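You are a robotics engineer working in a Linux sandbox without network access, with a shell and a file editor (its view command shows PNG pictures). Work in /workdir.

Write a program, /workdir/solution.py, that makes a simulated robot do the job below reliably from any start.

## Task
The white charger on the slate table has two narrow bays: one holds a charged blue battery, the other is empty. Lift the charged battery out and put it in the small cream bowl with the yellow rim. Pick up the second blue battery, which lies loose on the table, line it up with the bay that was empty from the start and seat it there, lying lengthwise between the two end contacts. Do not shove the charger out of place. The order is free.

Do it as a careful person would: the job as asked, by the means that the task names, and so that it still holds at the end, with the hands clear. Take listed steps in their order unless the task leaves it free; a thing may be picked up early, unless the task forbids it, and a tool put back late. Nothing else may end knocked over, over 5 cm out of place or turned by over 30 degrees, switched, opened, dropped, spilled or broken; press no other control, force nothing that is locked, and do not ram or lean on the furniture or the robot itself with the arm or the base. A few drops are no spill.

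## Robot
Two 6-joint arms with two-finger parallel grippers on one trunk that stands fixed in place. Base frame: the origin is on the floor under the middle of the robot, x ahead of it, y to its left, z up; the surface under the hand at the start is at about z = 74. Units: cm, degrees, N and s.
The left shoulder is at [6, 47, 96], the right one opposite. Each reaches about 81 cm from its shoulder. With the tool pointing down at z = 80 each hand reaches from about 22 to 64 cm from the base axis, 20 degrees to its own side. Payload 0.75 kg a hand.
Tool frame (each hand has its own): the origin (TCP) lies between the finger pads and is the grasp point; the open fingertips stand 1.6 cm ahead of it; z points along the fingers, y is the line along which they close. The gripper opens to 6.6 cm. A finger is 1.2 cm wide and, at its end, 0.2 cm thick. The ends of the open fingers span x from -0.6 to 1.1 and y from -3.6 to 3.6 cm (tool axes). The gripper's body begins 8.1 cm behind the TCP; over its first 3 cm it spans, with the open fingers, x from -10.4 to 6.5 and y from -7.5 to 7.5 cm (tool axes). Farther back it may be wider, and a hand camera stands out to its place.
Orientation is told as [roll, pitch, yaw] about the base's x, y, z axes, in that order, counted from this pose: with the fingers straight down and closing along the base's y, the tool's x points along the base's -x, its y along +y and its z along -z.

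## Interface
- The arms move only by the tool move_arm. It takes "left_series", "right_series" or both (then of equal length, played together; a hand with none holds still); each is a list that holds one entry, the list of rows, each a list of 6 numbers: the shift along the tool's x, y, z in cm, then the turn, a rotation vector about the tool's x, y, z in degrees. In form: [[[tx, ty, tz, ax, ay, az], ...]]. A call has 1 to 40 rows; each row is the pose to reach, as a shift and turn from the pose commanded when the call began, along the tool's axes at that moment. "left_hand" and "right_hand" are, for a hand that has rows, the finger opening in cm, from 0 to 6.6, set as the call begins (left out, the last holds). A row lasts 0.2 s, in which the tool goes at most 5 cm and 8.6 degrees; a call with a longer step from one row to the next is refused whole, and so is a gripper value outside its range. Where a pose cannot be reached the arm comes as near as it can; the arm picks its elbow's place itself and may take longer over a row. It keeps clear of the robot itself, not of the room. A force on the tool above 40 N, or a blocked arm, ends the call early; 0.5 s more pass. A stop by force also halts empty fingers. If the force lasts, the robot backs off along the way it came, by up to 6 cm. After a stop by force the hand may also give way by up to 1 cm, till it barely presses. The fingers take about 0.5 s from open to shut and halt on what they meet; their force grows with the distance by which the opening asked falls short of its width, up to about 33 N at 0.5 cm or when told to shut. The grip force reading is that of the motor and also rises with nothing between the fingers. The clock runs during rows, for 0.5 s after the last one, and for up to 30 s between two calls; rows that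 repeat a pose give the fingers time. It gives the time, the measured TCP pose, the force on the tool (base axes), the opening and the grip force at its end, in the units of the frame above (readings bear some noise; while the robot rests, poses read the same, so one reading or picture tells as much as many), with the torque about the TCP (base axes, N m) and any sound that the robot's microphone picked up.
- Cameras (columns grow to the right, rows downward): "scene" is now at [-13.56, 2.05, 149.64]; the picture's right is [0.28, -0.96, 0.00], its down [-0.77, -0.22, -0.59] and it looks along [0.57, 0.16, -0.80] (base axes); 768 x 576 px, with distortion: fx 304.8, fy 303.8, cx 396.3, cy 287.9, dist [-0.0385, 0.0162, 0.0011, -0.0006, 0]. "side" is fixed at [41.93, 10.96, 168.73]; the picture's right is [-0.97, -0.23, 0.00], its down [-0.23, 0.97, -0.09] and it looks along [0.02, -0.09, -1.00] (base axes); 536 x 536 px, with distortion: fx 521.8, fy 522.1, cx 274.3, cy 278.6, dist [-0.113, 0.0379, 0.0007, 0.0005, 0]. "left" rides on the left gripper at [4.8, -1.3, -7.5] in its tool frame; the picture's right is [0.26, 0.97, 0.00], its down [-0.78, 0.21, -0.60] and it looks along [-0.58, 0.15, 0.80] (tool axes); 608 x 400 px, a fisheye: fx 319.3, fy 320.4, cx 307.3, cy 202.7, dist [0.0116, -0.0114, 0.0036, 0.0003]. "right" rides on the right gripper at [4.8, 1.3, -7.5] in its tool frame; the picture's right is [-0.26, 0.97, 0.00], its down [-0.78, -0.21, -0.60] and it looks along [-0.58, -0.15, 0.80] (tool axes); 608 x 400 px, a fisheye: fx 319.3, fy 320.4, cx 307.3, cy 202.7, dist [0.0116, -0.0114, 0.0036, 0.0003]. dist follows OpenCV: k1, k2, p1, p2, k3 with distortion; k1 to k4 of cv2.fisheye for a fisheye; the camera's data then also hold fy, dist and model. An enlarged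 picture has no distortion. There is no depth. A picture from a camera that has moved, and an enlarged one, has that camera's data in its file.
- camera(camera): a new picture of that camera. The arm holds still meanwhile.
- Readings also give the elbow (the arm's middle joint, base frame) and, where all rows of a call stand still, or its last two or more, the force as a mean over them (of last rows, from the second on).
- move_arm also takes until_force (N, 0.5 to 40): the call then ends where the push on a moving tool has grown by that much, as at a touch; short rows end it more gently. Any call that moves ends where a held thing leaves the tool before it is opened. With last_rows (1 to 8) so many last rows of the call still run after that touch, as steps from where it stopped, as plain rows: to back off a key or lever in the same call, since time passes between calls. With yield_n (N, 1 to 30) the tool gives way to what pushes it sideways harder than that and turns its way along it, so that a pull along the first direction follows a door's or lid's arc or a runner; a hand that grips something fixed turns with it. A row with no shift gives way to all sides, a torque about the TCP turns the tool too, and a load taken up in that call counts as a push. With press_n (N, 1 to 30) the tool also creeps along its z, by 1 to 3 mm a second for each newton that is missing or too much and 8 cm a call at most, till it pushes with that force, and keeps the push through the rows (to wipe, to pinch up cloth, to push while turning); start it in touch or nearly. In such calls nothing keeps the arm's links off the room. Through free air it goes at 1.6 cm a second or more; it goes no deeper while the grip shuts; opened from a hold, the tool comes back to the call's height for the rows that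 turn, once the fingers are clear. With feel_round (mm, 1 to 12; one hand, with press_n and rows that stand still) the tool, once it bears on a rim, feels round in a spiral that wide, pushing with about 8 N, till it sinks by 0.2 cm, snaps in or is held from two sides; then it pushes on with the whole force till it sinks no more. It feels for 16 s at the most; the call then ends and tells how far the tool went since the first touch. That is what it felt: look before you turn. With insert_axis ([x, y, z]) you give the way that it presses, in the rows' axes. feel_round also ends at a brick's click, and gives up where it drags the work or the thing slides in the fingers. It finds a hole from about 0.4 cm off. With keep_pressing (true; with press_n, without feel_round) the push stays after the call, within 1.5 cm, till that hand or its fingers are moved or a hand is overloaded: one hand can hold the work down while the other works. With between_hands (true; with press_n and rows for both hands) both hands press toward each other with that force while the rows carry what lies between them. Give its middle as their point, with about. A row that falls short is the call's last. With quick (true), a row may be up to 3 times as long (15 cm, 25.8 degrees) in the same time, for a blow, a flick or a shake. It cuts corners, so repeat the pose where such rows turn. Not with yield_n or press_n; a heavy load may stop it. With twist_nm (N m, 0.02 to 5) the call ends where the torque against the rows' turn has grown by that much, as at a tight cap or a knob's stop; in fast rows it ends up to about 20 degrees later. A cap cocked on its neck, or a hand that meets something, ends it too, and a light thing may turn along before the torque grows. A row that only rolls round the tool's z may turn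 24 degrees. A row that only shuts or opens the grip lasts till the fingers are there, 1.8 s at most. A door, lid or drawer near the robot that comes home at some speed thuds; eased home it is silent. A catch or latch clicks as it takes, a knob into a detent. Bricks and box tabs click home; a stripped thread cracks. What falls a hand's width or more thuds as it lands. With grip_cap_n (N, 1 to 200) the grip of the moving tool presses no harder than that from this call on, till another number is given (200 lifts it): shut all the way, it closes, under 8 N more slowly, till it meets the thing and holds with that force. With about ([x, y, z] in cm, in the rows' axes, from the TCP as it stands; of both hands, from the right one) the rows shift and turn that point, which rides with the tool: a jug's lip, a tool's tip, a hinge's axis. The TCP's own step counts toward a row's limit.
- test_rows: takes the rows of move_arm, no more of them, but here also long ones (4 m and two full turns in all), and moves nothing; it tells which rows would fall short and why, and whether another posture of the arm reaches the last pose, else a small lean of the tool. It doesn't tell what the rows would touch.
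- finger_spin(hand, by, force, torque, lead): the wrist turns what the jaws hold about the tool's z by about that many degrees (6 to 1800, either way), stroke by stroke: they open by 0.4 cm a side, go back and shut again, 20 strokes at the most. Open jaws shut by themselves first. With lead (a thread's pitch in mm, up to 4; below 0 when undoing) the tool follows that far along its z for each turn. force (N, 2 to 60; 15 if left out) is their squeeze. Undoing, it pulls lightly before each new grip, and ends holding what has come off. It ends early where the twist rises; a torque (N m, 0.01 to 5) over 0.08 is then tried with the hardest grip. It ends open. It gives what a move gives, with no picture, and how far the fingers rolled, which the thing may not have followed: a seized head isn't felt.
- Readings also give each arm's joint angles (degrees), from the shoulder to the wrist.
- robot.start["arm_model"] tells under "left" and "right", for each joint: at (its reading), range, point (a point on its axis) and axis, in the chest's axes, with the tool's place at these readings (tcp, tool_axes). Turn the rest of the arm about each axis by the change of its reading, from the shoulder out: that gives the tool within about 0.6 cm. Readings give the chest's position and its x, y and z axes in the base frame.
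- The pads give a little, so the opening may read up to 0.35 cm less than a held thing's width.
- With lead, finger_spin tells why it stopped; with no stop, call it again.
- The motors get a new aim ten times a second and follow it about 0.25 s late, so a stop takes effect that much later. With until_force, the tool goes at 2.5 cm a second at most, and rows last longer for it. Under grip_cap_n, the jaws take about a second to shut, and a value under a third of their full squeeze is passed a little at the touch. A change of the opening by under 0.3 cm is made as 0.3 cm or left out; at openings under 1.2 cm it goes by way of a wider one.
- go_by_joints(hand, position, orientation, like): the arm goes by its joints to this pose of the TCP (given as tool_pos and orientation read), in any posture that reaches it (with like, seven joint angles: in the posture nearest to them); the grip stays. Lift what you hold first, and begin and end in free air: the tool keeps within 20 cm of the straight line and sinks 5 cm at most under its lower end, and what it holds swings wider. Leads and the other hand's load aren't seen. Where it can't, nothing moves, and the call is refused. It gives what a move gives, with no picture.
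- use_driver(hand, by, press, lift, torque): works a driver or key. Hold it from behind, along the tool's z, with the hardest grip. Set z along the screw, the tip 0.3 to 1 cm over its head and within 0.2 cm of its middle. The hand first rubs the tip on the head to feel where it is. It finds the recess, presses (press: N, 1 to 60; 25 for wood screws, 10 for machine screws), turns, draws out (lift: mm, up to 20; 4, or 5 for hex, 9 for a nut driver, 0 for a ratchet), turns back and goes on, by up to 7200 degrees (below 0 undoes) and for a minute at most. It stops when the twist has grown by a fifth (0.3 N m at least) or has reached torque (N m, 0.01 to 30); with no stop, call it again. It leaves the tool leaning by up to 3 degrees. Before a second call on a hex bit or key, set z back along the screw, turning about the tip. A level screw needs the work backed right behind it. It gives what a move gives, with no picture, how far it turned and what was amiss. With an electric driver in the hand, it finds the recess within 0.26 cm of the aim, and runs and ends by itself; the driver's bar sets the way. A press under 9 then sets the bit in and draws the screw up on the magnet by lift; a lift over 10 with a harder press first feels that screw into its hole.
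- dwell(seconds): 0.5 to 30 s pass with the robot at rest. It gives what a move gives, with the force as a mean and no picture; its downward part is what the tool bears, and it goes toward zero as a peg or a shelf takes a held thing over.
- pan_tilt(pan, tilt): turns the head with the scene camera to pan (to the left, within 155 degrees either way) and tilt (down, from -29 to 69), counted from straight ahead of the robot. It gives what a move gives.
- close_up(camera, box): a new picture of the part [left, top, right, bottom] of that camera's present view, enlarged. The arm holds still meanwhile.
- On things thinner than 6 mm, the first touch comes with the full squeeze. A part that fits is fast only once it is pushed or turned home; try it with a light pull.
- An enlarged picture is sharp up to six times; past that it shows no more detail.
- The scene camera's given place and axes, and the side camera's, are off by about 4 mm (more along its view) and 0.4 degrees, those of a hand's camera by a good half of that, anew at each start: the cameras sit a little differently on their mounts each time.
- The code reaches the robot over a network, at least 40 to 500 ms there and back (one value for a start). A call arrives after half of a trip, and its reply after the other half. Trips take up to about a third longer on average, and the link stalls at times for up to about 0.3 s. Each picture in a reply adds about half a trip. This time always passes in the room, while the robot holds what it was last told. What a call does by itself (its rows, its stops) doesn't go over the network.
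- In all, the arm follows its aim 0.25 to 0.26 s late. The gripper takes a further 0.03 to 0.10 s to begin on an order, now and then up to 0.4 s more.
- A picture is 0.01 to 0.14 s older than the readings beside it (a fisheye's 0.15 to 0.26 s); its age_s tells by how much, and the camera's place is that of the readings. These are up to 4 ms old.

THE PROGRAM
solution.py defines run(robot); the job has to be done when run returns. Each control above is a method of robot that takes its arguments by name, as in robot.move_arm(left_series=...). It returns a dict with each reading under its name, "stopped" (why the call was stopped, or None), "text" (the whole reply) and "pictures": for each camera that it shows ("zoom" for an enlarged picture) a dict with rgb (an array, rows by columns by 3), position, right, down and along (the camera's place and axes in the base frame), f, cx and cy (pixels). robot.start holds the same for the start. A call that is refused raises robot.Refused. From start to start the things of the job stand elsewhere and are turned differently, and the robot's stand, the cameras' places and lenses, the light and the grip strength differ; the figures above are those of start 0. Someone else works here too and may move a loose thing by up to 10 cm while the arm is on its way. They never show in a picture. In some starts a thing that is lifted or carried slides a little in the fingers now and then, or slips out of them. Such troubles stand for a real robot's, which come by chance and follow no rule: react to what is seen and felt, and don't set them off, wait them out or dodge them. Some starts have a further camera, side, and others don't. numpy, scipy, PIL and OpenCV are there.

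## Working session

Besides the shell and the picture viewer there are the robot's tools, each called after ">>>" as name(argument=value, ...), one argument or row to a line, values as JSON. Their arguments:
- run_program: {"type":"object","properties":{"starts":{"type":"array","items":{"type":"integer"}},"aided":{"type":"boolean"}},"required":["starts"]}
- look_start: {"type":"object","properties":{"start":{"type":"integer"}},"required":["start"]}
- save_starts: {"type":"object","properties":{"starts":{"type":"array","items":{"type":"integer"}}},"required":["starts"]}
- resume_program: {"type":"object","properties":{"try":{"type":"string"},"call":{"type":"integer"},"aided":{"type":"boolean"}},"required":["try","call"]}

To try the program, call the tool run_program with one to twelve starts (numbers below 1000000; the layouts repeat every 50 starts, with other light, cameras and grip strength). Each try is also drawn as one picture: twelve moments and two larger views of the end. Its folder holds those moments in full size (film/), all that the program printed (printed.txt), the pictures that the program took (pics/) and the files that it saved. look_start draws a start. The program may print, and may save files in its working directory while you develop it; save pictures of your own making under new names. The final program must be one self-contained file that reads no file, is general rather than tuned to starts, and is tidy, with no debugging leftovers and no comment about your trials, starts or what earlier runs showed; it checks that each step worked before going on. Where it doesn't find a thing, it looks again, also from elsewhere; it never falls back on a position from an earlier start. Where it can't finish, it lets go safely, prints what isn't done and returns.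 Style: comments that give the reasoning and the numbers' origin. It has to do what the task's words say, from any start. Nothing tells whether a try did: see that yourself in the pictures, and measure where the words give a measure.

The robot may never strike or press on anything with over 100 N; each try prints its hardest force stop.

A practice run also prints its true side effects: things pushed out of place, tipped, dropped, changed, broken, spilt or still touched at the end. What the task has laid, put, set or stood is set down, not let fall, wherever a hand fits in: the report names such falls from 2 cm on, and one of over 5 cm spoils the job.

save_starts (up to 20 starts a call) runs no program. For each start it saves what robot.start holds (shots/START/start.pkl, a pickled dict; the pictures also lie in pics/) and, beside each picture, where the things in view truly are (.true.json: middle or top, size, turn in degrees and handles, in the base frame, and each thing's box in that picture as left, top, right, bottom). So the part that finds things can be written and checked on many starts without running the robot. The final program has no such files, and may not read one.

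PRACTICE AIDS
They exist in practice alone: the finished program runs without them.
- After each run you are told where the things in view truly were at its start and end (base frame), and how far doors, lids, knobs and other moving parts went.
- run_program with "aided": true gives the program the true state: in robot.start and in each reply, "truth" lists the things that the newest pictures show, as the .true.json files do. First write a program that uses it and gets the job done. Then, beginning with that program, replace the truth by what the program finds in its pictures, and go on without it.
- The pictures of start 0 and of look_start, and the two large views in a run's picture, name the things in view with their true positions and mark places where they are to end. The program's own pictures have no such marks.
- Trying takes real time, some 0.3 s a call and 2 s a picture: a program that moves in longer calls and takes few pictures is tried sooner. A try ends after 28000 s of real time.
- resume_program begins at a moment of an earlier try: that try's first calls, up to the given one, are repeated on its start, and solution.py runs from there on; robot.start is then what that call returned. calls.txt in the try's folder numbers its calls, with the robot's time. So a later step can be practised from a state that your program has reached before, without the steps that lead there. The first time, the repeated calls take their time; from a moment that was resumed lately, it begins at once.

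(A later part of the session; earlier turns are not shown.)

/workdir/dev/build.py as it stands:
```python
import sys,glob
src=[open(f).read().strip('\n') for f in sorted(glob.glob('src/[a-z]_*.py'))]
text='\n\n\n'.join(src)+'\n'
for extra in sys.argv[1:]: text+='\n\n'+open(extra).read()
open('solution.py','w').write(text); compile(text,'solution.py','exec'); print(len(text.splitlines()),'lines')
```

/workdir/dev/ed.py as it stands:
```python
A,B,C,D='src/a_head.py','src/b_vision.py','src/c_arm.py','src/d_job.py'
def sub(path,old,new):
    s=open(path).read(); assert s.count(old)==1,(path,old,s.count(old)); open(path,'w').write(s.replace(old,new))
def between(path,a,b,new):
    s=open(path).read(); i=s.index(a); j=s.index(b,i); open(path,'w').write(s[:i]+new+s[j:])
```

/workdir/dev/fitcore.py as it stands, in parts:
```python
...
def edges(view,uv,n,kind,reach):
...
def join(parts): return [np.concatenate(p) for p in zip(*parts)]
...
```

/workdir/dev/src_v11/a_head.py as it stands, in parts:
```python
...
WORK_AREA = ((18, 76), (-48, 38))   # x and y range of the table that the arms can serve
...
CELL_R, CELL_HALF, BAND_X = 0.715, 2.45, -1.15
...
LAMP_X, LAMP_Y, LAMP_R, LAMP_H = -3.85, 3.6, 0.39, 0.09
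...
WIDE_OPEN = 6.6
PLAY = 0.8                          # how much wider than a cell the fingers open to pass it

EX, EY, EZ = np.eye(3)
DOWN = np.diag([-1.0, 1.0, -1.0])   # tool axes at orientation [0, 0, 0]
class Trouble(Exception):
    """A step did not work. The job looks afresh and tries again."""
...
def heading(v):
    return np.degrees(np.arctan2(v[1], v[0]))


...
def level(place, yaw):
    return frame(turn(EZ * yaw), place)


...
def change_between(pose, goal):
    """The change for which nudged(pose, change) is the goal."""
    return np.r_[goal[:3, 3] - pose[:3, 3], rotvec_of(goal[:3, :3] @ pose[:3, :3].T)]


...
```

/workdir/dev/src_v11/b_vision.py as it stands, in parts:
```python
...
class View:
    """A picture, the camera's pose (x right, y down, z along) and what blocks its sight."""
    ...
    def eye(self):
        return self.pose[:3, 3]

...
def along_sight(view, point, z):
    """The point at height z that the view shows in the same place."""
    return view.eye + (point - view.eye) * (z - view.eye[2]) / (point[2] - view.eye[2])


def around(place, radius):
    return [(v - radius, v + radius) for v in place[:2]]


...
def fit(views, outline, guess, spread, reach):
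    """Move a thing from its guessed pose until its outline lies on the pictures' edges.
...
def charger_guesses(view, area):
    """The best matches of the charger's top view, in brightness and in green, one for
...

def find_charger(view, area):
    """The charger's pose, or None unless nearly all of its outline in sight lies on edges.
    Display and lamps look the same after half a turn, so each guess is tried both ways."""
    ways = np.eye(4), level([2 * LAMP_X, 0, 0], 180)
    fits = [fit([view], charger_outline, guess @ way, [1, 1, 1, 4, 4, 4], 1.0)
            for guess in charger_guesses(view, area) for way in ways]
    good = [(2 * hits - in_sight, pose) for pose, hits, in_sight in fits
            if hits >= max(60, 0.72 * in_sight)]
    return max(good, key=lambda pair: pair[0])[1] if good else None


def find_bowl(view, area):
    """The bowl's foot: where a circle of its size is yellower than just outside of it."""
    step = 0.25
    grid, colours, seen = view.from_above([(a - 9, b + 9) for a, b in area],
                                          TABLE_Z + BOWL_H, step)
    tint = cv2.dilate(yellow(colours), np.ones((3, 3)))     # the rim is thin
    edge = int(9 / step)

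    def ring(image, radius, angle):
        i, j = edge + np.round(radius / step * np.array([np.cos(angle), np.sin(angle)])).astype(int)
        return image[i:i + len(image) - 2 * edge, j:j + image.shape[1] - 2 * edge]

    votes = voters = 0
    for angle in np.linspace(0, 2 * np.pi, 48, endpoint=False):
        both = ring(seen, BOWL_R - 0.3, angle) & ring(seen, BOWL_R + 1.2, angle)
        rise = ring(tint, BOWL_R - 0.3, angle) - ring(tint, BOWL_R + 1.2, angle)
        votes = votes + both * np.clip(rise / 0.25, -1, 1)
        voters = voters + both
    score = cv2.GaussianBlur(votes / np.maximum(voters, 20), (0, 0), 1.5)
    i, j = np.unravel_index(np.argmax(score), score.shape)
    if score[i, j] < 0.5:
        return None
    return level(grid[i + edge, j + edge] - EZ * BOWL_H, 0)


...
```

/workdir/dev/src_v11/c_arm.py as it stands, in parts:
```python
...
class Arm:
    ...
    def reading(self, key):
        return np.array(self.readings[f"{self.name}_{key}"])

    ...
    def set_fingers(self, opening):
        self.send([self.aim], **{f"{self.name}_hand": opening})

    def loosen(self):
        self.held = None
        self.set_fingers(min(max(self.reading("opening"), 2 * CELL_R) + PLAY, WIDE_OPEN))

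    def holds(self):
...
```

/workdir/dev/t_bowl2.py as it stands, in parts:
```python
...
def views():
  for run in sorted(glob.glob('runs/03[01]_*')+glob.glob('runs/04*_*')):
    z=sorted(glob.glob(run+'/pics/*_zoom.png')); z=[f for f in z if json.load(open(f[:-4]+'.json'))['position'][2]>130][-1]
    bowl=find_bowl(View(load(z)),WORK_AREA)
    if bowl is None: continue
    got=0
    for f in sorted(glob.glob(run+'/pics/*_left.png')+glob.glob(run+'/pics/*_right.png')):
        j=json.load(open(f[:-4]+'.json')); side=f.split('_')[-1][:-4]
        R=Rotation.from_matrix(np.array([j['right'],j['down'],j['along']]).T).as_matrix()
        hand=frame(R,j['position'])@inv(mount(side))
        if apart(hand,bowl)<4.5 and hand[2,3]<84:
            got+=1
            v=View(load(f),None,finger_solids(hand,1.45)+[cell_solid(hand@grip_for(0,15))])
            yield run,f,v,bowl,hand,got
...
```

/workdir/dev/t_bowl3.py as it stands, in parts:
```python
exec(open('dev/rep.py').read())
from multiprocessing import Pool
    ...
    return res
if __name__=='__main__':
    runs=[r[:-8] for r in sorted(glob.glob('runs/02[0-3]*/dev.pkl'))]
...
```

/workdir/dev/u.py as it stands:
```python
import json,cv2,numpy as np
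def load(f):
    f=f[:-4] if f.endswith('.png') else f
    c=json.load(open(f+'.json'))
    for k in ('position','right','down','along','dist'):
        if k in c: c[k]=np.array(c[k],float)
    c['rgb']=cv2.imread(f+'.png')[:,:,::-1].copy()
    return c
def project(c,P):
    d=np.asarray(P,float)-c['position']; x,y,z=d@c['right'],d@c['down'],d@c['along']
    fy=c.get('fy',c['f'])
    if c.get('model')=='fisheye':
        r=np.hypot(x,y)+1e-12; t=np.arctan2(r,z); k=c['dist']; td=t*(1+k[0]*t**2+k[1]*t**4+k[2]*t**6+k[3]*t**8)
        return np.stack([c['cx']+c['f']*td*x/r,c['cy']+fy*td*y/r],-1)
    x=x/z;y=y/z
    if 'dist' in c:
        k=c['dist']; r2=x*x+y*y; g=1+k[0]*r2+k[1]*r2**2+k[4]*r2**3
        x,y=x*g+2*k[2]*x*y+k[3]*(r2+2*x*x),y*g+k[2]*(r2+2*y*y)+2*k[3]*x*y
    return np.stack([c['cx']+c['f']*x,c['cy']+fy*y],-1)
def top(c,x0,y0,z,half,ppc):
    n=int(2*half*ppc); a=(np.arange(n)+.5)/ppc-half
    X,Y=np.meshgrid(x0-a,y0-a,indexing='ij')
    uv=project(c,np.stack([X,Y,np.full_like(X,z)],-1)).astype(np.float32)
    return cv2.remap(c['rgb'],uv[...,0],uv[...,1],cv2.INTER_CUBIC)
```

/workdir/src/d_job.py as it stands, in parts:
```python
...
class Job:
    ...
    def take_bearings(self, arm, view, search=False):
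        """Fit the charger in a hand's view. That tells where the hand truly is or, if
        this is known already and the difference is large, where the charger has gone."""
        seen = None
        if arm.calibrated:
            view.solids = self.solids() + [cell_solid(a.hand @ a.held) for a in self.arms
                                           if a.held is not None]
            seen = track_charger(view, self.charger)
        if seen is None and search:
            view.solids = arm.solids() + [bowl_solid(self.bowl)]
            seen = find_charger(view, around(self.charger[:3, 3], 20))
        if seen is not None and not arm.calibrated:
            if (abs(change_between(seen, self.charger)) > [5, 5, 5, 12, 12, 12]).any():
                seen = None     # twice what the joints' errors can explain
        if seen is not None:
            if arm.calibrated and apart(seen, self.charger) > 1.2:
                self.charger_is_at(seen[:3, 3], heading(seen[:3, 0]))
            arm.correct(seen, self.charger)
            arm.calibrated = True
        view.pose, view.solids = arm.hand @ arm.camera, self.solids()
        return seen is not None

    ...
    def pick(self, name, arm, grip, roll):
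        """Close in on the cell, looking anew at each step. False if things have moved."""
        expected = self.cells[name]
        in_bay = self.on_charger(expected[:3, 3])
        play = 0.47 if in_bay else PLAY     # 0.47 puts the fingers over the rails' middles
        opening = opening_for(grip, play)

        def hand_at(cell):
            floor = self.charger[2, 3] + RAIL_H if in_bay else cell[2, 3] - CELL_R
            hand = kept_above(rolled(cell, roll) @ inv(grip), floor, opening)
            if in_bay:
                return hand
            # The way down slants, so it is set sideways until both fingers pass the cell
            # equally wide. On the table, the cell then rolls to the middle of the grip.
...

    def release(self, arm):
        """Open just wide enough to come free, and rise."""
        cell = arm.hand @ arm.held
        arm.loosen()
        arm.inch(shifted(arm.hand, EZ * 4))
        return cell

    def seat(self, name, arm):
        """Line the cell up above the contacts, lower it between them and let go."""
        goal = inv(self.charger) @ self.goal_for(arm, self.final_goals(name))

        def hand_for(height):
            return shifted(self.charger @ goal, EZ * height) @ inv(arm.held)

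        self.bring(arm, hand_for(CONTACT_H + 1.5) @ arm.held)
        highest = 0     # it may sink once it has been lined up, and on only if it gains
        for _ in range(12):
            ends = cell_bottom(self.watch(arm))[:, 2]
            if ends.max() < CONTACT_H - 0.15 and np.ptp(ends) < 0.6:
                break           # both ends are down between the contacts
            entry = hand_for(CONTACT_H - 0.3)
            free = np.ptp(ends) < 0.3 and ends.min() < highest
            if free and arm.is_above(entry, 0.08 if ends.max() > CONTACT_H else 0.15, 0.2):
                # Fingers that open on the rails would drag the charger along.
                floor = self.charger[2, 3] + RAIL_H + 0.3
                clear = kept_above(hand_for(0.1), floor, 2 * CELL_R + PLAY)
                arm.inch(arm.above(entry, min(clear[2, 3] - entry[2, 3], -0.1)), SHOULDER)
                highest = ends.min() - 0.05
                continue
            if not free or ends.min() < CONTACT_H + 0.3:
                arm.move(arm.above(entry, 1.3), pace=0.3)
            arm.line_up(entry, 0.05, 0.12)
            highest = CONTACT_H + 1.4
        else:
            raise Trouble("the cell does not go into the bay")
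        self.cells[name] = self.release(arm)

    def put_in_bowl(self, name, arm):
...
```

View /tmp/a.png

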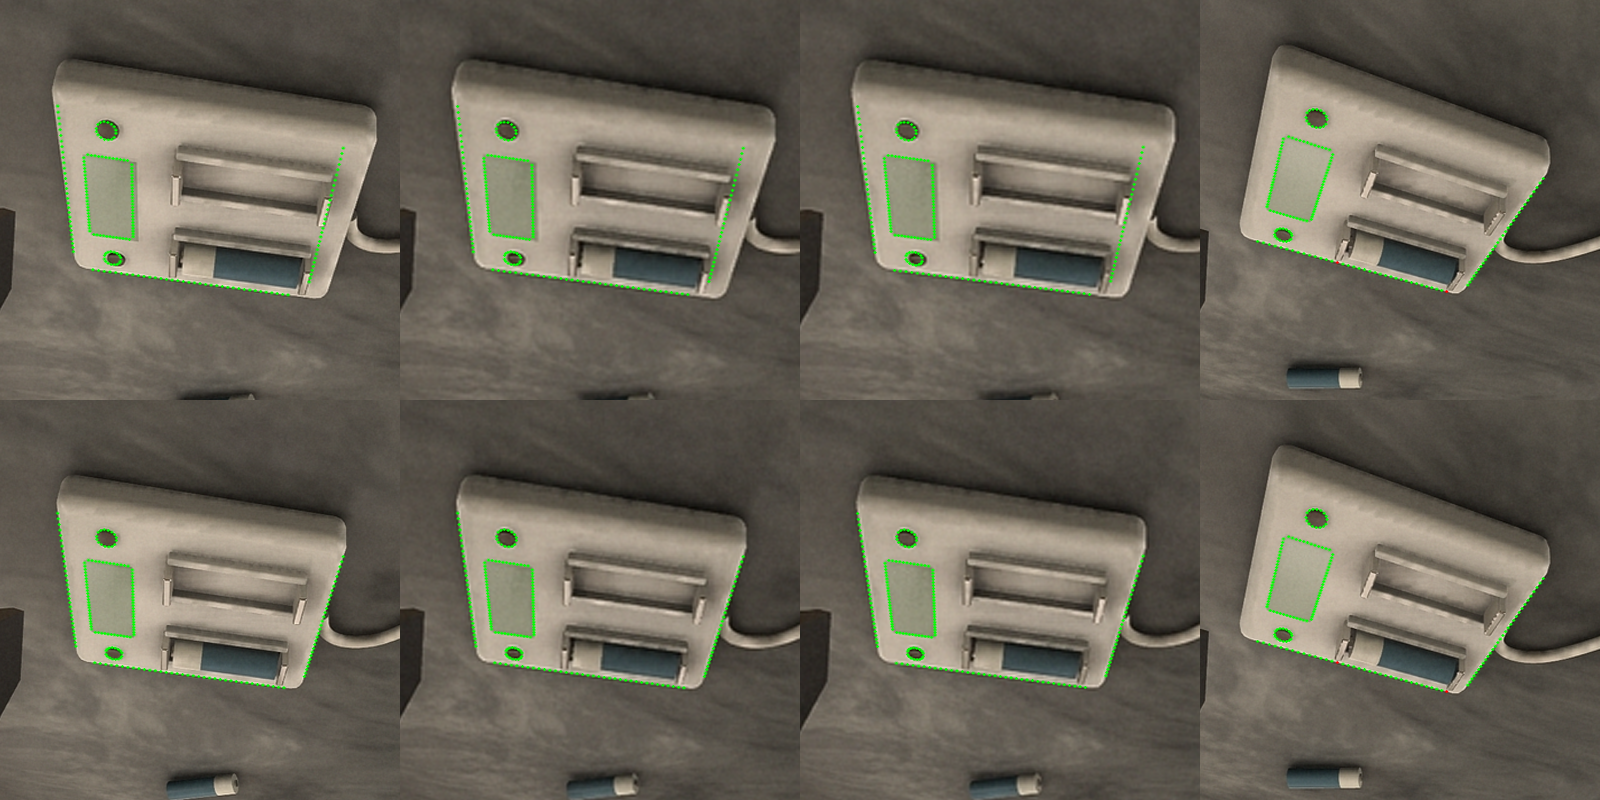

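```bash
cd /workdir && sed -n 84,91p runs/041_start72041/calls.txt; cat > solution.py <<'E'
def run(robot):
    def show(tag):
        r=robot.camera(camera='left')
        print(tag,[(t['name'][-7:],t.get('centre',t.get('top'))) for t in r['truth'] if t['name'].endswith(('charger','cell','bay'))])
        robot.close_up(camera='left',box=[240,20,400,180])
    z=[[[0,0,0,0,0,0]]]
    show('before'); print(robot.start.get('right_tool_pos'))
    for o in (1.6,1.9,2.23):
        r=robot.move_arm(right_series=z,right_hand=o); print(r['right_tool_pos'],r['right_opening'],r['right_finger_force'],r['right_ft_force']); show(o)
E
python3 - <<'E'
import glob,re,numpy as np
R=[]
for f in sorted(glob.glob('/workdir/runs/*/dev.txt')):
    seen=set()
    for m in re.finditer(r'correct (\w+) by \[(.*?)\]',open(f).read()):
        if m.group(1) not in seen: seen.add(m.group(1)); R.append(np.array(m.group(2).split(),float))
R=abs(np.array(R)); print(len(R)); print(np.percentile(R,[50,90,99,100],axis=0).round(1))
E
```

```text
84 212.4 s camera
85 215.1 s move_arm
86 215.3 s close_up
87 215.7 s camera
88 217.6 s move_arm
89 221.1 s move_arm
90 226.8 s move_arm
91 233.2 s move_arm
255
[[  0.6   0.6   0.8   1.7   1.3   2. ]
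 [  1.6   1.2   1.8   3.7   3.2   4.4]
 [  2.4   2.    2.9   5.6   4.9   6.6]
 [  7.1   2.1   3.6   7.1   5.3 178.5]]
```

>>> resume_program(
  try="runs/041_start72041",
  call=87,
  aided=true,
)

```text
start 72041: the program ran to its end; ended at 223 s after 11 calls; force stops 0; side effects: charger is still touched; picture: runs/042_start72041/film.png
truly, at the start (base frame, cm): rechargeable cell middle [51.3, -2.1, 76.7], turned -90.0 degrees; small mixing bowl middle [34.2, 11.7, 76.8], turned -173.0 degrees; rechargeable cell middle [51.5, -14.7, 74.7], turned -103.0 degrees; left charger bay top [51.2, 2.2, 76.0], turned -90.0 degrees; cell charger middle [49.7, 0.0, 75.6], turned -90.0 degrees; cell charger cord middle [62.6, 1.5, 77.2]; cell charger plug middle [73.0, 0.0, 76.1], turned -90.0 degrees
truly, at the end (base frame, cm): rechargeable cell middle [34.3, 11.8, 75.2], turned -69.0 degrees; small mixing bowl middle [34.2, 11.7, 76.8], turned -173.0 degrees; rechargeable cell middle [51.1, 1.9, 76.7], turned -90.0 degrees; left charger bay top [51.2, 1.7, 76.0], turned -90.0 degrees; cell charger middle [49.6, -0.4, 75.6], turned -90.0 degrees; cell charger cord middle [62.5, 1.3, 77.1]; cell charger plug middle [72.9, -0.1, 76.1], turned -90.0 degrees
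before [('le cell', [34.3, 11.8, 75.2]), ('le cell', [51.0, 2.0, 77.3]), ('ger bay', [51.2, 2.2, 76.0]), ('charger', [49.7, 0.0, 75.6])]
[51.1, 0.97, 78.36]
[51.13, 0.98, 78.38] 1.54 0.0 [-7.0, -10.1, 2.9]
1.6 [('le cell', [34.3, 11.8, 75.2]), ('le cell', [51.1, 2.2, 76.7]), ('ger bay', [51.2, 2.1, 76.0]), ('charger', [49.6, -0.1, 75.6])]
[51.06, 1.05, 78.35] 1.94 0.0 [-5.4, -5.8, 2.1]
1.9 [('le cell', [34.3, 11.8, 75.2]), ('le cell', [51.1, 2.0, 76.7]), ('ger bay', [51.2, 1.9, 76.0]), ('charger', [49.6, -0.3, 75.6])]
[51.09, 1.05, 78.38] 2.22 0.1 [-13.6, -17.3, 3.5]
2.23 [('le cell', [34.3, 11.8, 75.2]), ('le cell', [51.1, 1.9, 76.7]), ('ger bay', [51.2, 1.8, 76.0]), ('charger', [49.6, -0.4, 75.6])]
```

```bash
cd /workdir && python3 - <<'E'
import sys; sys.path.insert(0,'dev')
from ed import *
between(B,'def find_charger(','def find_bowl(','''def find_charger(view, area):
    """The charger's pose, or None unless nearly all of its outline in sight lies on edges.
    Display and lamps look the same after half a turn, so each guess is tried both ways.
    If the camera is many degrees off, a fit stops halfway, so the better ones run twice."""
    ways = np.eye(4), level([2 * LAMP_X, 0, 0], 180)
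    starts = [guess @ way for guess in charger_guesses(view, area) for way in ways]
    for _ in range(2):
        fits = [fit([view], charger_outline, start, [1, 1, 1, 4, 4, 4], 1.0) for start in starts]
        fits.sort(key=lambda result: result[2] - 2 * result[1])     # misses minus hits
        starts = [pose for pose, _, _ in fits[:4]]
    return next((pose for pose, hits, in_sight in fits if hits >= max(60, 0.72 * in_sight)), None)


''')
sub(A,'''PLAY = 0.8                          # how much wider than a cell the fingers open to pass it
''','''PLAY = 0.8                          # how much wider than a cell the fingers open to pass it
BAY_PLAY = 0.47                     # the same in a bay: the fingers are then over the rails
''')
sub(C,'''    def loosen(self):
        self.held = None
        self.set_fingers(min(max(self.reading("opening"), 2 * CELL_R) + PLAY, WIDE_OPEN))
''','''    def loosen(self, play=PLAY):
        self.held = None
        self.set_fingers(min(max(self.reading("opening"), 2 * CELL_R) + play, WIDE_OPEN))
''')
sub(D,'''        play = 0.47 if in_bay else PLAY     # 0.47 puts the fingers over the rails' middles
''','''        play = BAY_PLAY if in_bay else PLAY
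''')
sub(D,'''    def release(self, arm):
        """Open just wide enough to come free, and rise."""
        cell = arm.hand @ arm.held
        arm.loosen()
''','''    def release(self, arm, play=PLAY):
        """Open just wide enough to come free, and rise."""
        cell = arm.hand @ arm.held
        arm.loosen(play)
''')
sub(D,'''            raise Trouble("the cell does not go into the bay")
        self.cells[name] = self.release(arm)
''','''            raise Trouble("the cell does not go into the bay")
        self.cells[name] = self.release(arm, BAY_PLAY)
''')
E
awk 'length>100' src/*.py
cat > dev/t_chg2.py <<'E'
exec(open('dev/rep.py').read())
import json
from multiprocessing import Pool
old={}; exec('\n'.join(open(f).read() for f in sorted(glob.glob('dev/src_v11/[a-z]_*.py'))),old)
def one(run):
    out=[]; ref=None
    for f in sorted(glob.glob(run+'/pics/*_zoom.png'))[:3]:
        c=u.load(f); head=c['position'][2]>130
        if not head and ref is None: break
        area=WORK_AREA if head else around(ref,20)
        v=View(c); a=old['find_charger'](old['View'](c),area); b=find_charger(v,area)
        if head and b is not None: ref=along_sight(v,b[:3,3],76)
        def q(p):
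            if p is None: return None
            _,h,s=fit([v],charger_outline,p,[.01]*6,0.05); return h,s
        d=None if a is None or b is None else (np.r_[along_sight(v,b[:3,3],76)-along_sight(v,a[:3,3],76),0,0,heading(b[:3,0])-heading(a[:3,0])] if head else change_between(a,b))
        out.append((run[5:],f[-12:],head,q(a),q(b),d))
    return out
if __name__=='__main__':
    runs=sorted(glob.glob('runs/02[6-9]_*')+glob.glob('runs/03[01]_*')+glob.glob('runs/04[01]_*'))
    with Pool(2) as p: R=sum(p.map(one,runs),[])
    for head in (True,False):
        D=abs(np.array([r[5] for r in R if r[2]==head and r[5] is not None])); print(head,len(D),np.percentile(D,[50,95,100],axis=0))
    for r in R:
        if r[5] is None or abs(r[5]).max()>(0.5 if r[2] else 0.6) or r[4][0]<.85*r[4][1]: print(r)
E
OMP_NUM_THREADS=1 timeout 1500 python3 dev/t_chg2.py > /tmp/chg2.txt 2>&1; cat /tmp/chg2.txt
```

```text
True 80 [[ 0.00  0.00  0.00  0.00  0.00  0.02]
 [ 0.00  0.03  0.00  0.00  0.00  0.22]
 [ 0.01  0.05  0.00  0.00  0.00  0.54]]
False 155 [[ 0.00  0.00  0.00  0.00  0.01  0.00]
 [ 0.00  0.00  0.00  0.00  0.02  0.01]
 [ 0.01  0.05  0.04  0.05  0.14  0.06]]
('026_start2017', '011_zoom.png', np.True_, (167, 170), (166, 170), array([ 0.00,  0.04,  0.00,  0.00,  0.00,  0.54]))
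('029_start248', '014_zoom.png', np.False_, None, (200, 200), None)
('040_start75046', '014_zoom.png', np.False_, None, (200, 200), None)
('040_start75046', '015_zoom.png', np.False_, None, (199, 200), None)
('041_start75046', '014_zoom.png', np.False_, None, (200, 200), None)
('041_start75046', '015_zoom.png', np.False_, None, (199, 200), None)
```

```bash
cd /workdir && python3 dev/build.py && rm -rf dev/src_v12 && cp -r src dev/src_v12 && cp solution.py dev/final_v5.py && md5sum solution.py
```

```text
1595 lines
42d3dcaebc4701752b0b418d2a1f9690  solution.py
```

>>> run_program(
  starts=[75046,72041,61028],
)

```text
start 75046: the program ran to its end; ended at 287 s after 118 calls; force stops 0; side effects: none; picture: runs/043_start75046/film.png
truly, at the start (base frame, cm): rechargeable cell middle [46.2, -7.1, 76.7], turned -90.0 degrees; small mixing bowl middle [38.0, 16.5, 76.8], turned -14.0 degrees; rechargeable cell middle [46.2, -23.7, 74.7], turned 116.0 degrees; left charger bay top [46.2, -2.8, 76.0], turned -90.0 degrees; cell charger middle [44.6, -5.0, 75.6], turned -90.0 degrees; cell charger cord middle [57.6, -3.4, 77.2]; cell charger plug middle [68.0, -5.0, 76.1], turned -90.0 degrees
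truly, at the end (base frame, cm): rechargeable cell middle [37.8, 16.5, 75.2], turned -70.0 degrees; small mixing bowl middle [38.0, 16.5, 76.8], turned -14.0 degrees; rechargeable cell middle [46.4, -2.8, 76.7], turned -90.0 degrees; left charger bay top [46.2, -2.8, 76.0], turned -90.0 degrees; cell charger middle [44.6, -5.0, 75.6], turned -90.0 degrees
Done: the loose cell seated in the empty bay.
Done: the charged cell in the bowl.

start 72041: the program ran to its end; ended at 262 s after 99 calls; force stops 0; side effects: none; picture: runs/043_start72041/film.png
truly, at the start (base frame, cm): rechargeable cell middle [51.3, -2.1, 76.7], turned -90.0 degrees; small mixing bowl middle [34.2, 11.7, 76.8], turned -173.0 degrees; rechargeable cell middle [51.5, -14.7, 74.7], turned -103.0 degrees; left charger bay top [51.2, 2.2, 76.0], turned -90.0 degrees; cell charger middle [49.7, 0.0, 75.6], turned -90.0 degrees; cell charger cord middle [62.6, 1.5, 77.2]; cell charger plug middle [73.0, 0.0, 76.1], turned -90.0 degrees
truly, at the end (base frame, cm): rechargeable cell middle [34.0, 11.7, 75.2], turned -70.0 degrees; small mixing bowl middle [34.2, 11.7, 76.8], turned -173.0 degrees; rechargeable cell middle [51.2, 2.3, 76.7], turned -91.0 degrees; left charger bay top [51.2, 2.1, 76.0], turned -90.0 degrees
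Done: the loose cell seated in the empty bay.
Done: the charged cell in the bowl.

start 61028: the program ran to its end; ended at 235 s after 97 calls; force stops 0; side effects: none; picture: runs/043_start61028/film.png
truly, at the start (base frame, cm): rechargeable cell middle [51.2, -7.1, 76.7], turned -90.0 degrees; small mixing bowl middle [41.0, 21.6, 76.8], turned -32.0 degrees; rechargeable cell middle [60.0, -20.4, 74.7], turned 2.0 degrees; left charger bay top [51.2, -2.8, 76.0], turned -90.0 degrees; cell charger middle [49.6, -5.0, 75.6], turned -90.0 degrees; cell charger cord middle [62.6, -3.5, 77.2]
truly, at the end (base frame, cm): rechargeable cell middle [41.1, 21.6, 75.2], turned -90.0 degrees; small mixing bowl middle [41.0, 21.6, 76.8], turned -32.0 degrees; rechargeable cell middle [51.3, -2.9, 76.7], turned -90.0 degrees; left charger bay top [51.2, -2.8, 76.0], turned -90.0 degrees
Done: the loose cell seated in the empty bay.
Done: the charged cell in the bowl.
```

```bash
cd /workdir && md5sum solution.py dev/final_v5.py && wc -l solution.py && ls runs | tail -20
```

```text
42d3dcaebc4701752b0b418d2a1f9690  solution.py
42d3dcaebc4701752b0b418d2a1f9690  dev/final_v5.py
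1595 solution.py
038_start61028
039_start61028
040_start64032
040_start65033
040_start66034
040_start67035
040_start68036
040_start69037
040_start70039
040_start71040
040_start72041
040_start73042
040_start74044
040_start75046
041_start72041
041_start75046
042_start72041
043_start61028
043_start72041
043_start75046
```

>>> run_program(
  starts=[76047,77048,78002,79003,80006,81013,82016,83020,84028,85031,86038,87043],
)

```text
start 76047: the program ran to its end; ended at 236 s after 94 calls; force stops 0; side effects: none; picture: runs/044_start76047/film.png
truly, at the start (base frame, cm): rechargeable cell middle [46.3, -2.1, 76.7], turned -90.0 degrees; small mixing bowl middle [27.0, 19.0, 76.8], turned -55.0 degrees; rechargeable cell middle [38.3, -20.7, 74.7], turned -120.0 degrees; left charger bay top [46.2, 2.2, 76.0], turned -90.0 degrees; cell charger middle [44.7, 0.0, 75.6], turned -90.0 degrees; cell charger cord middle [57.6, 1.6, 77.2]; cell charger plug middle [68.0, 0.0, 76.1], turned -90.0 degrees
truly, at the end (base frame, cm): rechargeable cell middle [26.8, 19.0, 75.2], turned -90.0 degrees; small mixing bowl middle [27.0, 19.0, 76.8], turned -55.0 degrees; rechargeable cell middle [46.1, 2.3, 76.7], turned -90.0 degrees; left charger bay top [46.2, 2.2, 76.0], turned -90.0 degrees
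Done: the loose cell seated in the empty bay.
Done: the charged cell in the bowl.

start 77048: the program ran to its end; ended at 223 s after 101 calls; force stops 0; side effects: none; picture: runs/044_start77048/film.png
truly, at the start (base frame, cm): rechargeable cell middle [46.3, -12.1, 76.7], turned -90.0 degrees; small mixing bowl middle [48.5, 9.9, 76.8], turned 77.0 degrees; rechargeable cell middle [26.0, -22.7, 74.7], turned -6.0 degrees; left charger bay top [46.2, -7.8, 76.0], turned -90.0 degrees; cell charger middle [44.7, -10.0, 75.6], turned -90.0 degrees; cell charger cord middle [57.6, -8.4, 77.2]; cell charger plug middle [68.0, -10.0, 76.1], turned -90.0 degrees
truly, at the end (base frame, cm): rechargeable cell middle [48.4, 10.1, 75.2], turned -129.0 degrees; small mixing bowl middle [48.5, 9.9, 76.8], turned 77.0 degrees; rechargeable cell middle [46.3, -7.9, 76.7], turned -90.0 degrees; left charger bay top [46.2, -7.8, 76.0], turned -90.0 degrees; cell charger middle [44.7, -10.0, 75.6], turned -90.0 degrees
Done: the loose cell seated in the empty bay.
Done: the charged cell in the bowl.

start 78002: the program ran to its end; ended at 256 s after 103 calls; force stops 0; side effects: none; picture: runs/044_start78002/film.png
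truly, at the start (base frame, cm): rechargeable cell middle [56.3, -7.1, 76.7], turned -90.0 degrees; small mixing bowl middle [37.5, 9.5, 76.8], turned 78.0 degrees; rechargeable cell middle [57.7, -15.2, 74.7], turned -26.0 degrees; left charger bay top [56.2, -2.8, 76.0], turned -90.0 degrees; cell charger middle [54.7, -5.0, 75.6], turned -90.0 degrees; cell charger cord middle [67.6, -3.4, 77.2]
truly, at the end (base frame, cm): rechargeable cell middle [37.5, 9.8, 75.2], turned -90.0 degrees; small mixing bowl middle [37.5, 9.5, 76.8], turned 78.0 degrees; rechargeable cell middle [56.2, -2.6, 76.7], turned -90.0 degrees; left charger bay top [56.2, -2.8, 76.0], turned -90.0 degrees
Done: the loose cell seated in the empty bay.
Done: the charged cell in the bowl.

start 79003: the program ran to its end; ended at 193 s after 73 calls; force stops 0; side effects: none; picture: runs/044_start79003/film.png
truly, at the start (base frame, cm): rechargeable cell middle [46.3, -12.1, 76.7], turned -90.0 degrees; small mixing bowl middle [27.2, 7.5, 76.8], turned -84.0 degrees; rechargeable cell middle [32.0, -28.8, 74.7], turned 44.0 degrees; left charger bay top [46.2, -7.8, 76.0], turned -90.0 degrees; cell charger middle [44.7, -10.0, 75.6], turned -90.0 degrees; cell charger cord middle [57.6, -8.4, 77.2]; cell charger plug middle [68.0, -10.0, 76.1], turned -90.0 degrees
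truly, at the end (base frame, cm): rechargeable cell middle [27.1, 6.9, 75.2], turned 11.0 degrees; small mixing bowl middle [27.2, 7.5, 76.8], turned -84.0 degrees; rechargeable cell middle [46.3, -7.8, 76.7], turned -90.0 degrees; left charger bay top [46.2, -7.8, 76.0], turned -90.0 degrees; cell charger middle [44.7, -10.0, 75.6], turned -90.0 degrees
Done: the loose cell seated in the empty bay.
Done: the charged cell in the bowl.

start 80006: the program ran to its end; ended at 296 s after 118 calls; force stops 0; side effects: none; picture: runs/044_start80006/film.png
truly, at the start (base frame, cm): rechargeable cell middle [51.2, -12.1, 76.7], turned -90.0 degrees; small mixing bowl middle [44.3, 14.9, 76.8], turned -89.0 degrees; rechargeable cell middle [58.3, -26.9, 74.7], turned 90.0 degrees; left charger bay top [51.2, -7.8, 76.0], turned -90.0 degrees; cell charger middle [49.6, -10.0, 75.6], turned -90.0 degrees; cell charger cord middle [62.6, -8.5, 77.2]; cell charger plug middle [73.0, -10.0, 76.1], turned -90.0 degrees
truly, at the end (base frame, cm): rechargeable cell middle [44.2, 14.9, 75.2], turned -89.0 degrees; small mixing bowl middle [44.3, 14.9, 76.8], turned -89.0 degrees; rechargeable cell middle [51.3, -7.9, 76.7], turned -89.0 degrees; left charger bay top [51.2, -7.8, 76.0], turned -90.0 degrees; cell charger middle [49.6, -10.0, 75.6], turned -90.0 degrees
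Done: the loose cell seated in the empty bay.
Done: the charged cell in the bowl.

start 81013: the program ran to its end; ended at 310 s after 120 calls; force stops 0; side effects: none; picture: runs/044_start81013/film.png
truly, at the start (base frame, cm): rechargeable cell middle [46.2, -7.1, 76.7], turned -90.0 degrees; small mixing bowl middle [34.1, 10.8, 76.8], turned -104.0 degrees; rechargeable cell middle [34.4, -23.7, 74.7], turned 127.0 degrees; left charger bay top [46.2, -2.8, 76.0], turned -90.0 degrees; cell charger middle [44.6, -5.0, 75.6], turned -90.0 degrees; cell charger cord middle [57.6, -3.4, 77.2]; cell charger plug middle [68.0, -5.0, 76.1], turned -90.0 degrees
truly, at the end (base frame, cm): rechargeable cell middle [33.9, 10.8, 75.2], turned -90.0 degrees; small mixing bowl middle [34.1, 10.8, 76.8], turned -104.0 degrees; rechargeable cell middle [46.1, -2.9, 76.7], turned -90.0 degrees; left charger bay top [46.2, -2.8, 76.0], turned -90.0 degrees; cell charger middle [44.7, -5.0, 75.6], turned -90.0 degrees
Done: the loose cell seated in the empty bay.
Done: the charged cell in the bowl.

start 82016: the program ran to its end; ended at 271 s after 105 calls; force stops 0; side effects: none; picture: runs/044_start82016/film.png
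truly, at the start (base frame, cm): rechargeable cell middle [46.2, -12.1, 76.7], turned -90.0 degrees; small mixing bowl middle [45.2, 13.8, 76.8], turned 155.0 degrees; rechargeable cell middle [51.3, -18.8, 74.7], turned -28.0 degrees; left charger bay top [46.2, -7.8, 76.0], turned -90.0 degrees; cell charger middle [44.6, -10.0, 75.6], turned -90.0 degrees; cell charger cord middle [57.6, -8.4, 77.2]; cell charger plug middle [68.0, -10.0, 76.1], turned -90.0 degrees
truly, at the end (base frame, cm): rechargeable cell middle [45.1, 14.0, 75.2], turned 131.0 degrees; small mixing bowl middle [45.2, 13.8, 76.8], turned 155.0 degrees; rechargeable cell middle [46.1, -7.9, 76.7], turned -90.0 degrees; left charger bay top [46.2, -7.8, 76.0], turned -90.0 degrees; cell charger middle [44.7, -10.0, 75.6], turned -90.0 degrees; cell charger cord middle [57.6, -8.4, 77.2]
Done: the loose cell seated in the empty bay.
Done: the charged cell in the bowl.

start 83020: the program ran to its end; ended at 261 s after 100 calls; force stops 0; side effects: none; picture: runs/044_start83020/film.png
truly, at the start (base frame, cm): rechargeable cell middle [46.2, -7.1, 76.7], turned -90.0 degrees; small mixing bowl middle [46.1, 12.2, 76.8], turned 10.0 degrees; rechargeable cell middle [46.6, -22.5, 74.7], turned 87.0 degrees; left charger bay top [46.2, -2.8, 76.0], turned -90.0 degrees; cell charger middle [44.6, -5.0, 75.6], turned -90.0 degrees; cell charger cord middle [57.6, -3.4, 77.2]; cell charger plug middle [68.0, -5.0, 76.1], turned -90.0 degrees
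truly, at the end (base frame, cm): rechargeable cell middle [46.1, 12.5, 75.2], turned -90.0 degrees; small mixing bowl middle [46.1, 12.2, 76.8], turned 10.0 degrees; rechargeable cell middle [46.1, -3.0, 76.7], turned -89.0 degrees; left charger bay top [46.2, -2.9, 76.0], turned -90.0 degrees
Done: the loose cell seated in the empty bay.
Done: the charged cell in the bowl.

start 84028: the program ran to its end; ended at 253 s after 103 calls; force stops 0; side effects: none; picture: runs/044_start84028/film.png
truly, at the start (base frame, cm): rechargeable cell middle [51.2, -7.1, 76.7], turned -90.0 degrees; small mixing bowl middle [41.0, 21.6, 76.8], turned -32.0 degrees; rechargeable cell middle [60.0, -20.4, 74.7], turned 2.0 degrees; left charger bay top [51.2, -2.8, 76.0], turned -90.0 degrees; cell charger middle [49.6, -5.0, 75.6], turned -90.0 degrees; cell charger cord middle [62.6, -3.5, 77.2]
truly, at the end (base frame, cm): rechargeable cell middle [40.9, 21.8, 75.2], turned -91.0 degrees; small mixing bowl middle [41.0, 21.6, 76.8], turned -32.0 degrees; rechargeable cell middle [51.3, -2.6, 76.7], turned -89.0 degrees; left charger bay top [51.2, -2.7, 76.0], turned -90.0 degrees
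Done: the loose cell seated in the empty bay.
Done: the charged cell in the bowl.

start 85031: the program ran to its end; ended at 243 s after 98 calls; force stops 0; side effects: none; picture: runs/044_start85031/film.png
truly, at the start (base frame, cm): rechargeable cell middle [46.3, -7.1, 76.7], turned -90.0 degrees; small mixing bowl middle [43.9, 10.4, 76.8], turned 100.0 degrees; rechargeable cell middle [44.4, -19.4, 74.7], turned 27.0 degrees; left charger bay top [46.2, -2.8, 76.0], turned -90.0 degrees; cell charger middle [44.7, -5.0, 75.6], turned -90.0 degrees; cell charger cord middle [57.6, -3.4, 77.2]; cell charger plug middle [68.0, -5.0, 76.1], turned -90.0 degrees
truly, at the end (base frame, cm): rechargeable cell middle [43.4, 10.5, 75.2], turned -90.0 degrees; small mixing bowl middle [43.9, 10.4, 76.8], turned 100.0 degrees; rechargeable cell middle [46.2, -2.7, 76.7], turned -90.0 degrees; left charger bay top [46.2, -2.8, 76.0], turned -90.0 degrees; cell charger middle [44.7, -5.0, 75.6], turned -90.0 degrees
Done: the loose cell seated in the empty bay.
Done: the charged cell in the bowl.

start 86038: the program ran to its end; ended at 230 s after 86 calls; force stops 0; side effects: none; picture: runs/044_start86038/film.png
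truly, at the start (base frame, cm): rechargeable cell middle [51.3, -12.1, 76.7], turned -90.0 degrees; small mixing bowl middle [34.8, 4.9, 76.8], turned 6.0 degrees; rechargeable cell middle [40.7, -30.7, 74.7], turned 146.0 degrees; left charger bay top [51.2, -7.8, 76.0], turned -90.0 degrees; cell charger middle [49.7, -10.0, 75.6], turned -90.0 degrees; cell charger cord middle [62.6, -8.4, 77.2]; cell charger plug middle [73.0, -10.0, 76.1], turned -90.0 degrees
truly, at the end (base frame, cm): rechargeable cell middle [34.4, 4.4, 75.2], turned -31.0 degrees; small mixing bowl middle [34.8, 4.9, 76.8], turned 6.0 degrees; rechargeable cell middle [51.2, -7.7, 76.7], turned 90.0 degrees; left charger bay top [51.2, -7.8, 76.0], turned -90.0 degrees; cell charger middle [49.7, -10.0, 75.6], turned -90.0 degrees
Looking again: the cell is not where it was expected.
Done: the loose cell seated in the empty bay.
Done: the charged cell in the bowl.

start 87043: the program ran to its end; ended at 240 s after 98 calls; force stops 0; side effects: none; picture: runs/044_start87043/film.png
truly, at the start (base frame, cm): rechargeable cell middle [51.3, -12.1, 76.7], turned -90.0 degrees; small mixing bowl middle [36.6, 10.0, 76.8], turned -95.0 degrees; rechargeable cell middle [47.9, -27.5, 74.7], turned -123.0 degrees; left charger bay top [51.2, -7.8, 76.0], turned -90.0 degrees; cell charger middle [49.7, -10.0, 75.6], turned -90.0 degrees; cell charger cord middle [62.6, -8.4, 77.2]
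truly, at the end (base frame, cm): rechargeable cell middle [41.9, 13.3, 75.2], turned -70.0 degrees; small mixing bowl middle [41.9, 13.4, 76.8], turned -95.0 degrees; rechargeable cell middle [51.1, -7.8, 76.7], turned -90.0 degrees; left charger bay top [51.2, -7.8, 76.0], turned -90.0 degrees; cell charger middle [49.7, -10.0, 75.6], turned -90.0 degrees
Done: the loose cell seated in the empty bay.
Done: the charged cell in the bowl.
```

```bash
cd /workdir && md5sum solution.py && python3 /tmp/end.py runs/044 ; for d in runs/044_*; do echo "== $d"; cat $d/printed.txt | head -20; done; ls runs/044_start87043; cat /tmp/end.py
```

```text
42d3dcaebc4701752b0b418d2a1f9690  solution.py
== runs/044_start76047
Done: the loose cell seated in the empty bay.
Done: the charged cell in the bowl.
== runs/044_start77048
Done: the loose cell seated in the empty bay.
Done: the charged cell in the bowl.
== runs/044_start78002
Done: the loose cell seated in the empty bay.
Done: the charged cell in the bowl.
== runs/044_start79003
Done: the loose cell seated in the empty bay.
Done: the charged cell in the bowl.
== runs/044_start80006
Done: the loose cell seated in the empty bay.
Done: the charged cell in the bowl.
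== runs/044_start81013
Done: the loose cell seated in the empty bay.
Done: the charged cell in the bowl.
== runs/044_start82016
Done: the loose cell seated in the empty bay.
Done: the charged cell in the bowl.
== runs/044_start83020
Done: the loose cell seated in the empty bay.
Done: the charged cell in the bowl.
== runs/044_start84028
Done: the loose cell seated in the empty bay.
Done: the charged cell in the bowl.
== runs/044_start85031
Done: the loose cell seated in the empty bay.
Done: the charged cell in the bowl.
== runs/044_start86038
Looking again: the cell is not where it was expected.
Done: the loose cell seated in the empty bay.
Done: the charged cell in the bowl.
== runs/044_start87043
Done: the loose cell seated in the empty bay.
Done: the charged cell in the bowl.
calls.txt
film
film.png
pics
printed.txt
solution.py
import glob,cv2,numpy as np,sys
rows=[]
for run in sorted(glob.glob(sys.argv[1]+'_*')):
    z=sorted(glob.glob(run+'/pics/*_zoom.png'))[-3:]
    ims=[]
    for f in (z[0],z[1]):
        im=cv2.imread(f); k=300/im.shape[0]; im=cv2.resize(im,None,fx=k,fy=k,interpolation=cv2.INTER_AREA)
        w=420 if f==z[0] else 300
        c=np.zeros((300,w,3),np.uint8); o=max(0,(im.shape[1]-w)//2); part=im[:300,o:o+w]; c[:part.shape[0],:part.shape[1]]=part; ims.append(c)
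    r=np.hstack(ims); cv2.putText(r,run.split('start')[1],(5,22),0,.8,(0,255,255),2); rows.append(r)
if len(rows)%2: rows.append(rows[0]*0)
cv2.imwrite('/tmp/end.png',np.vstack([np.hstack(rows[i:i+2]) for i in range(0,len(rows),2)]))
```

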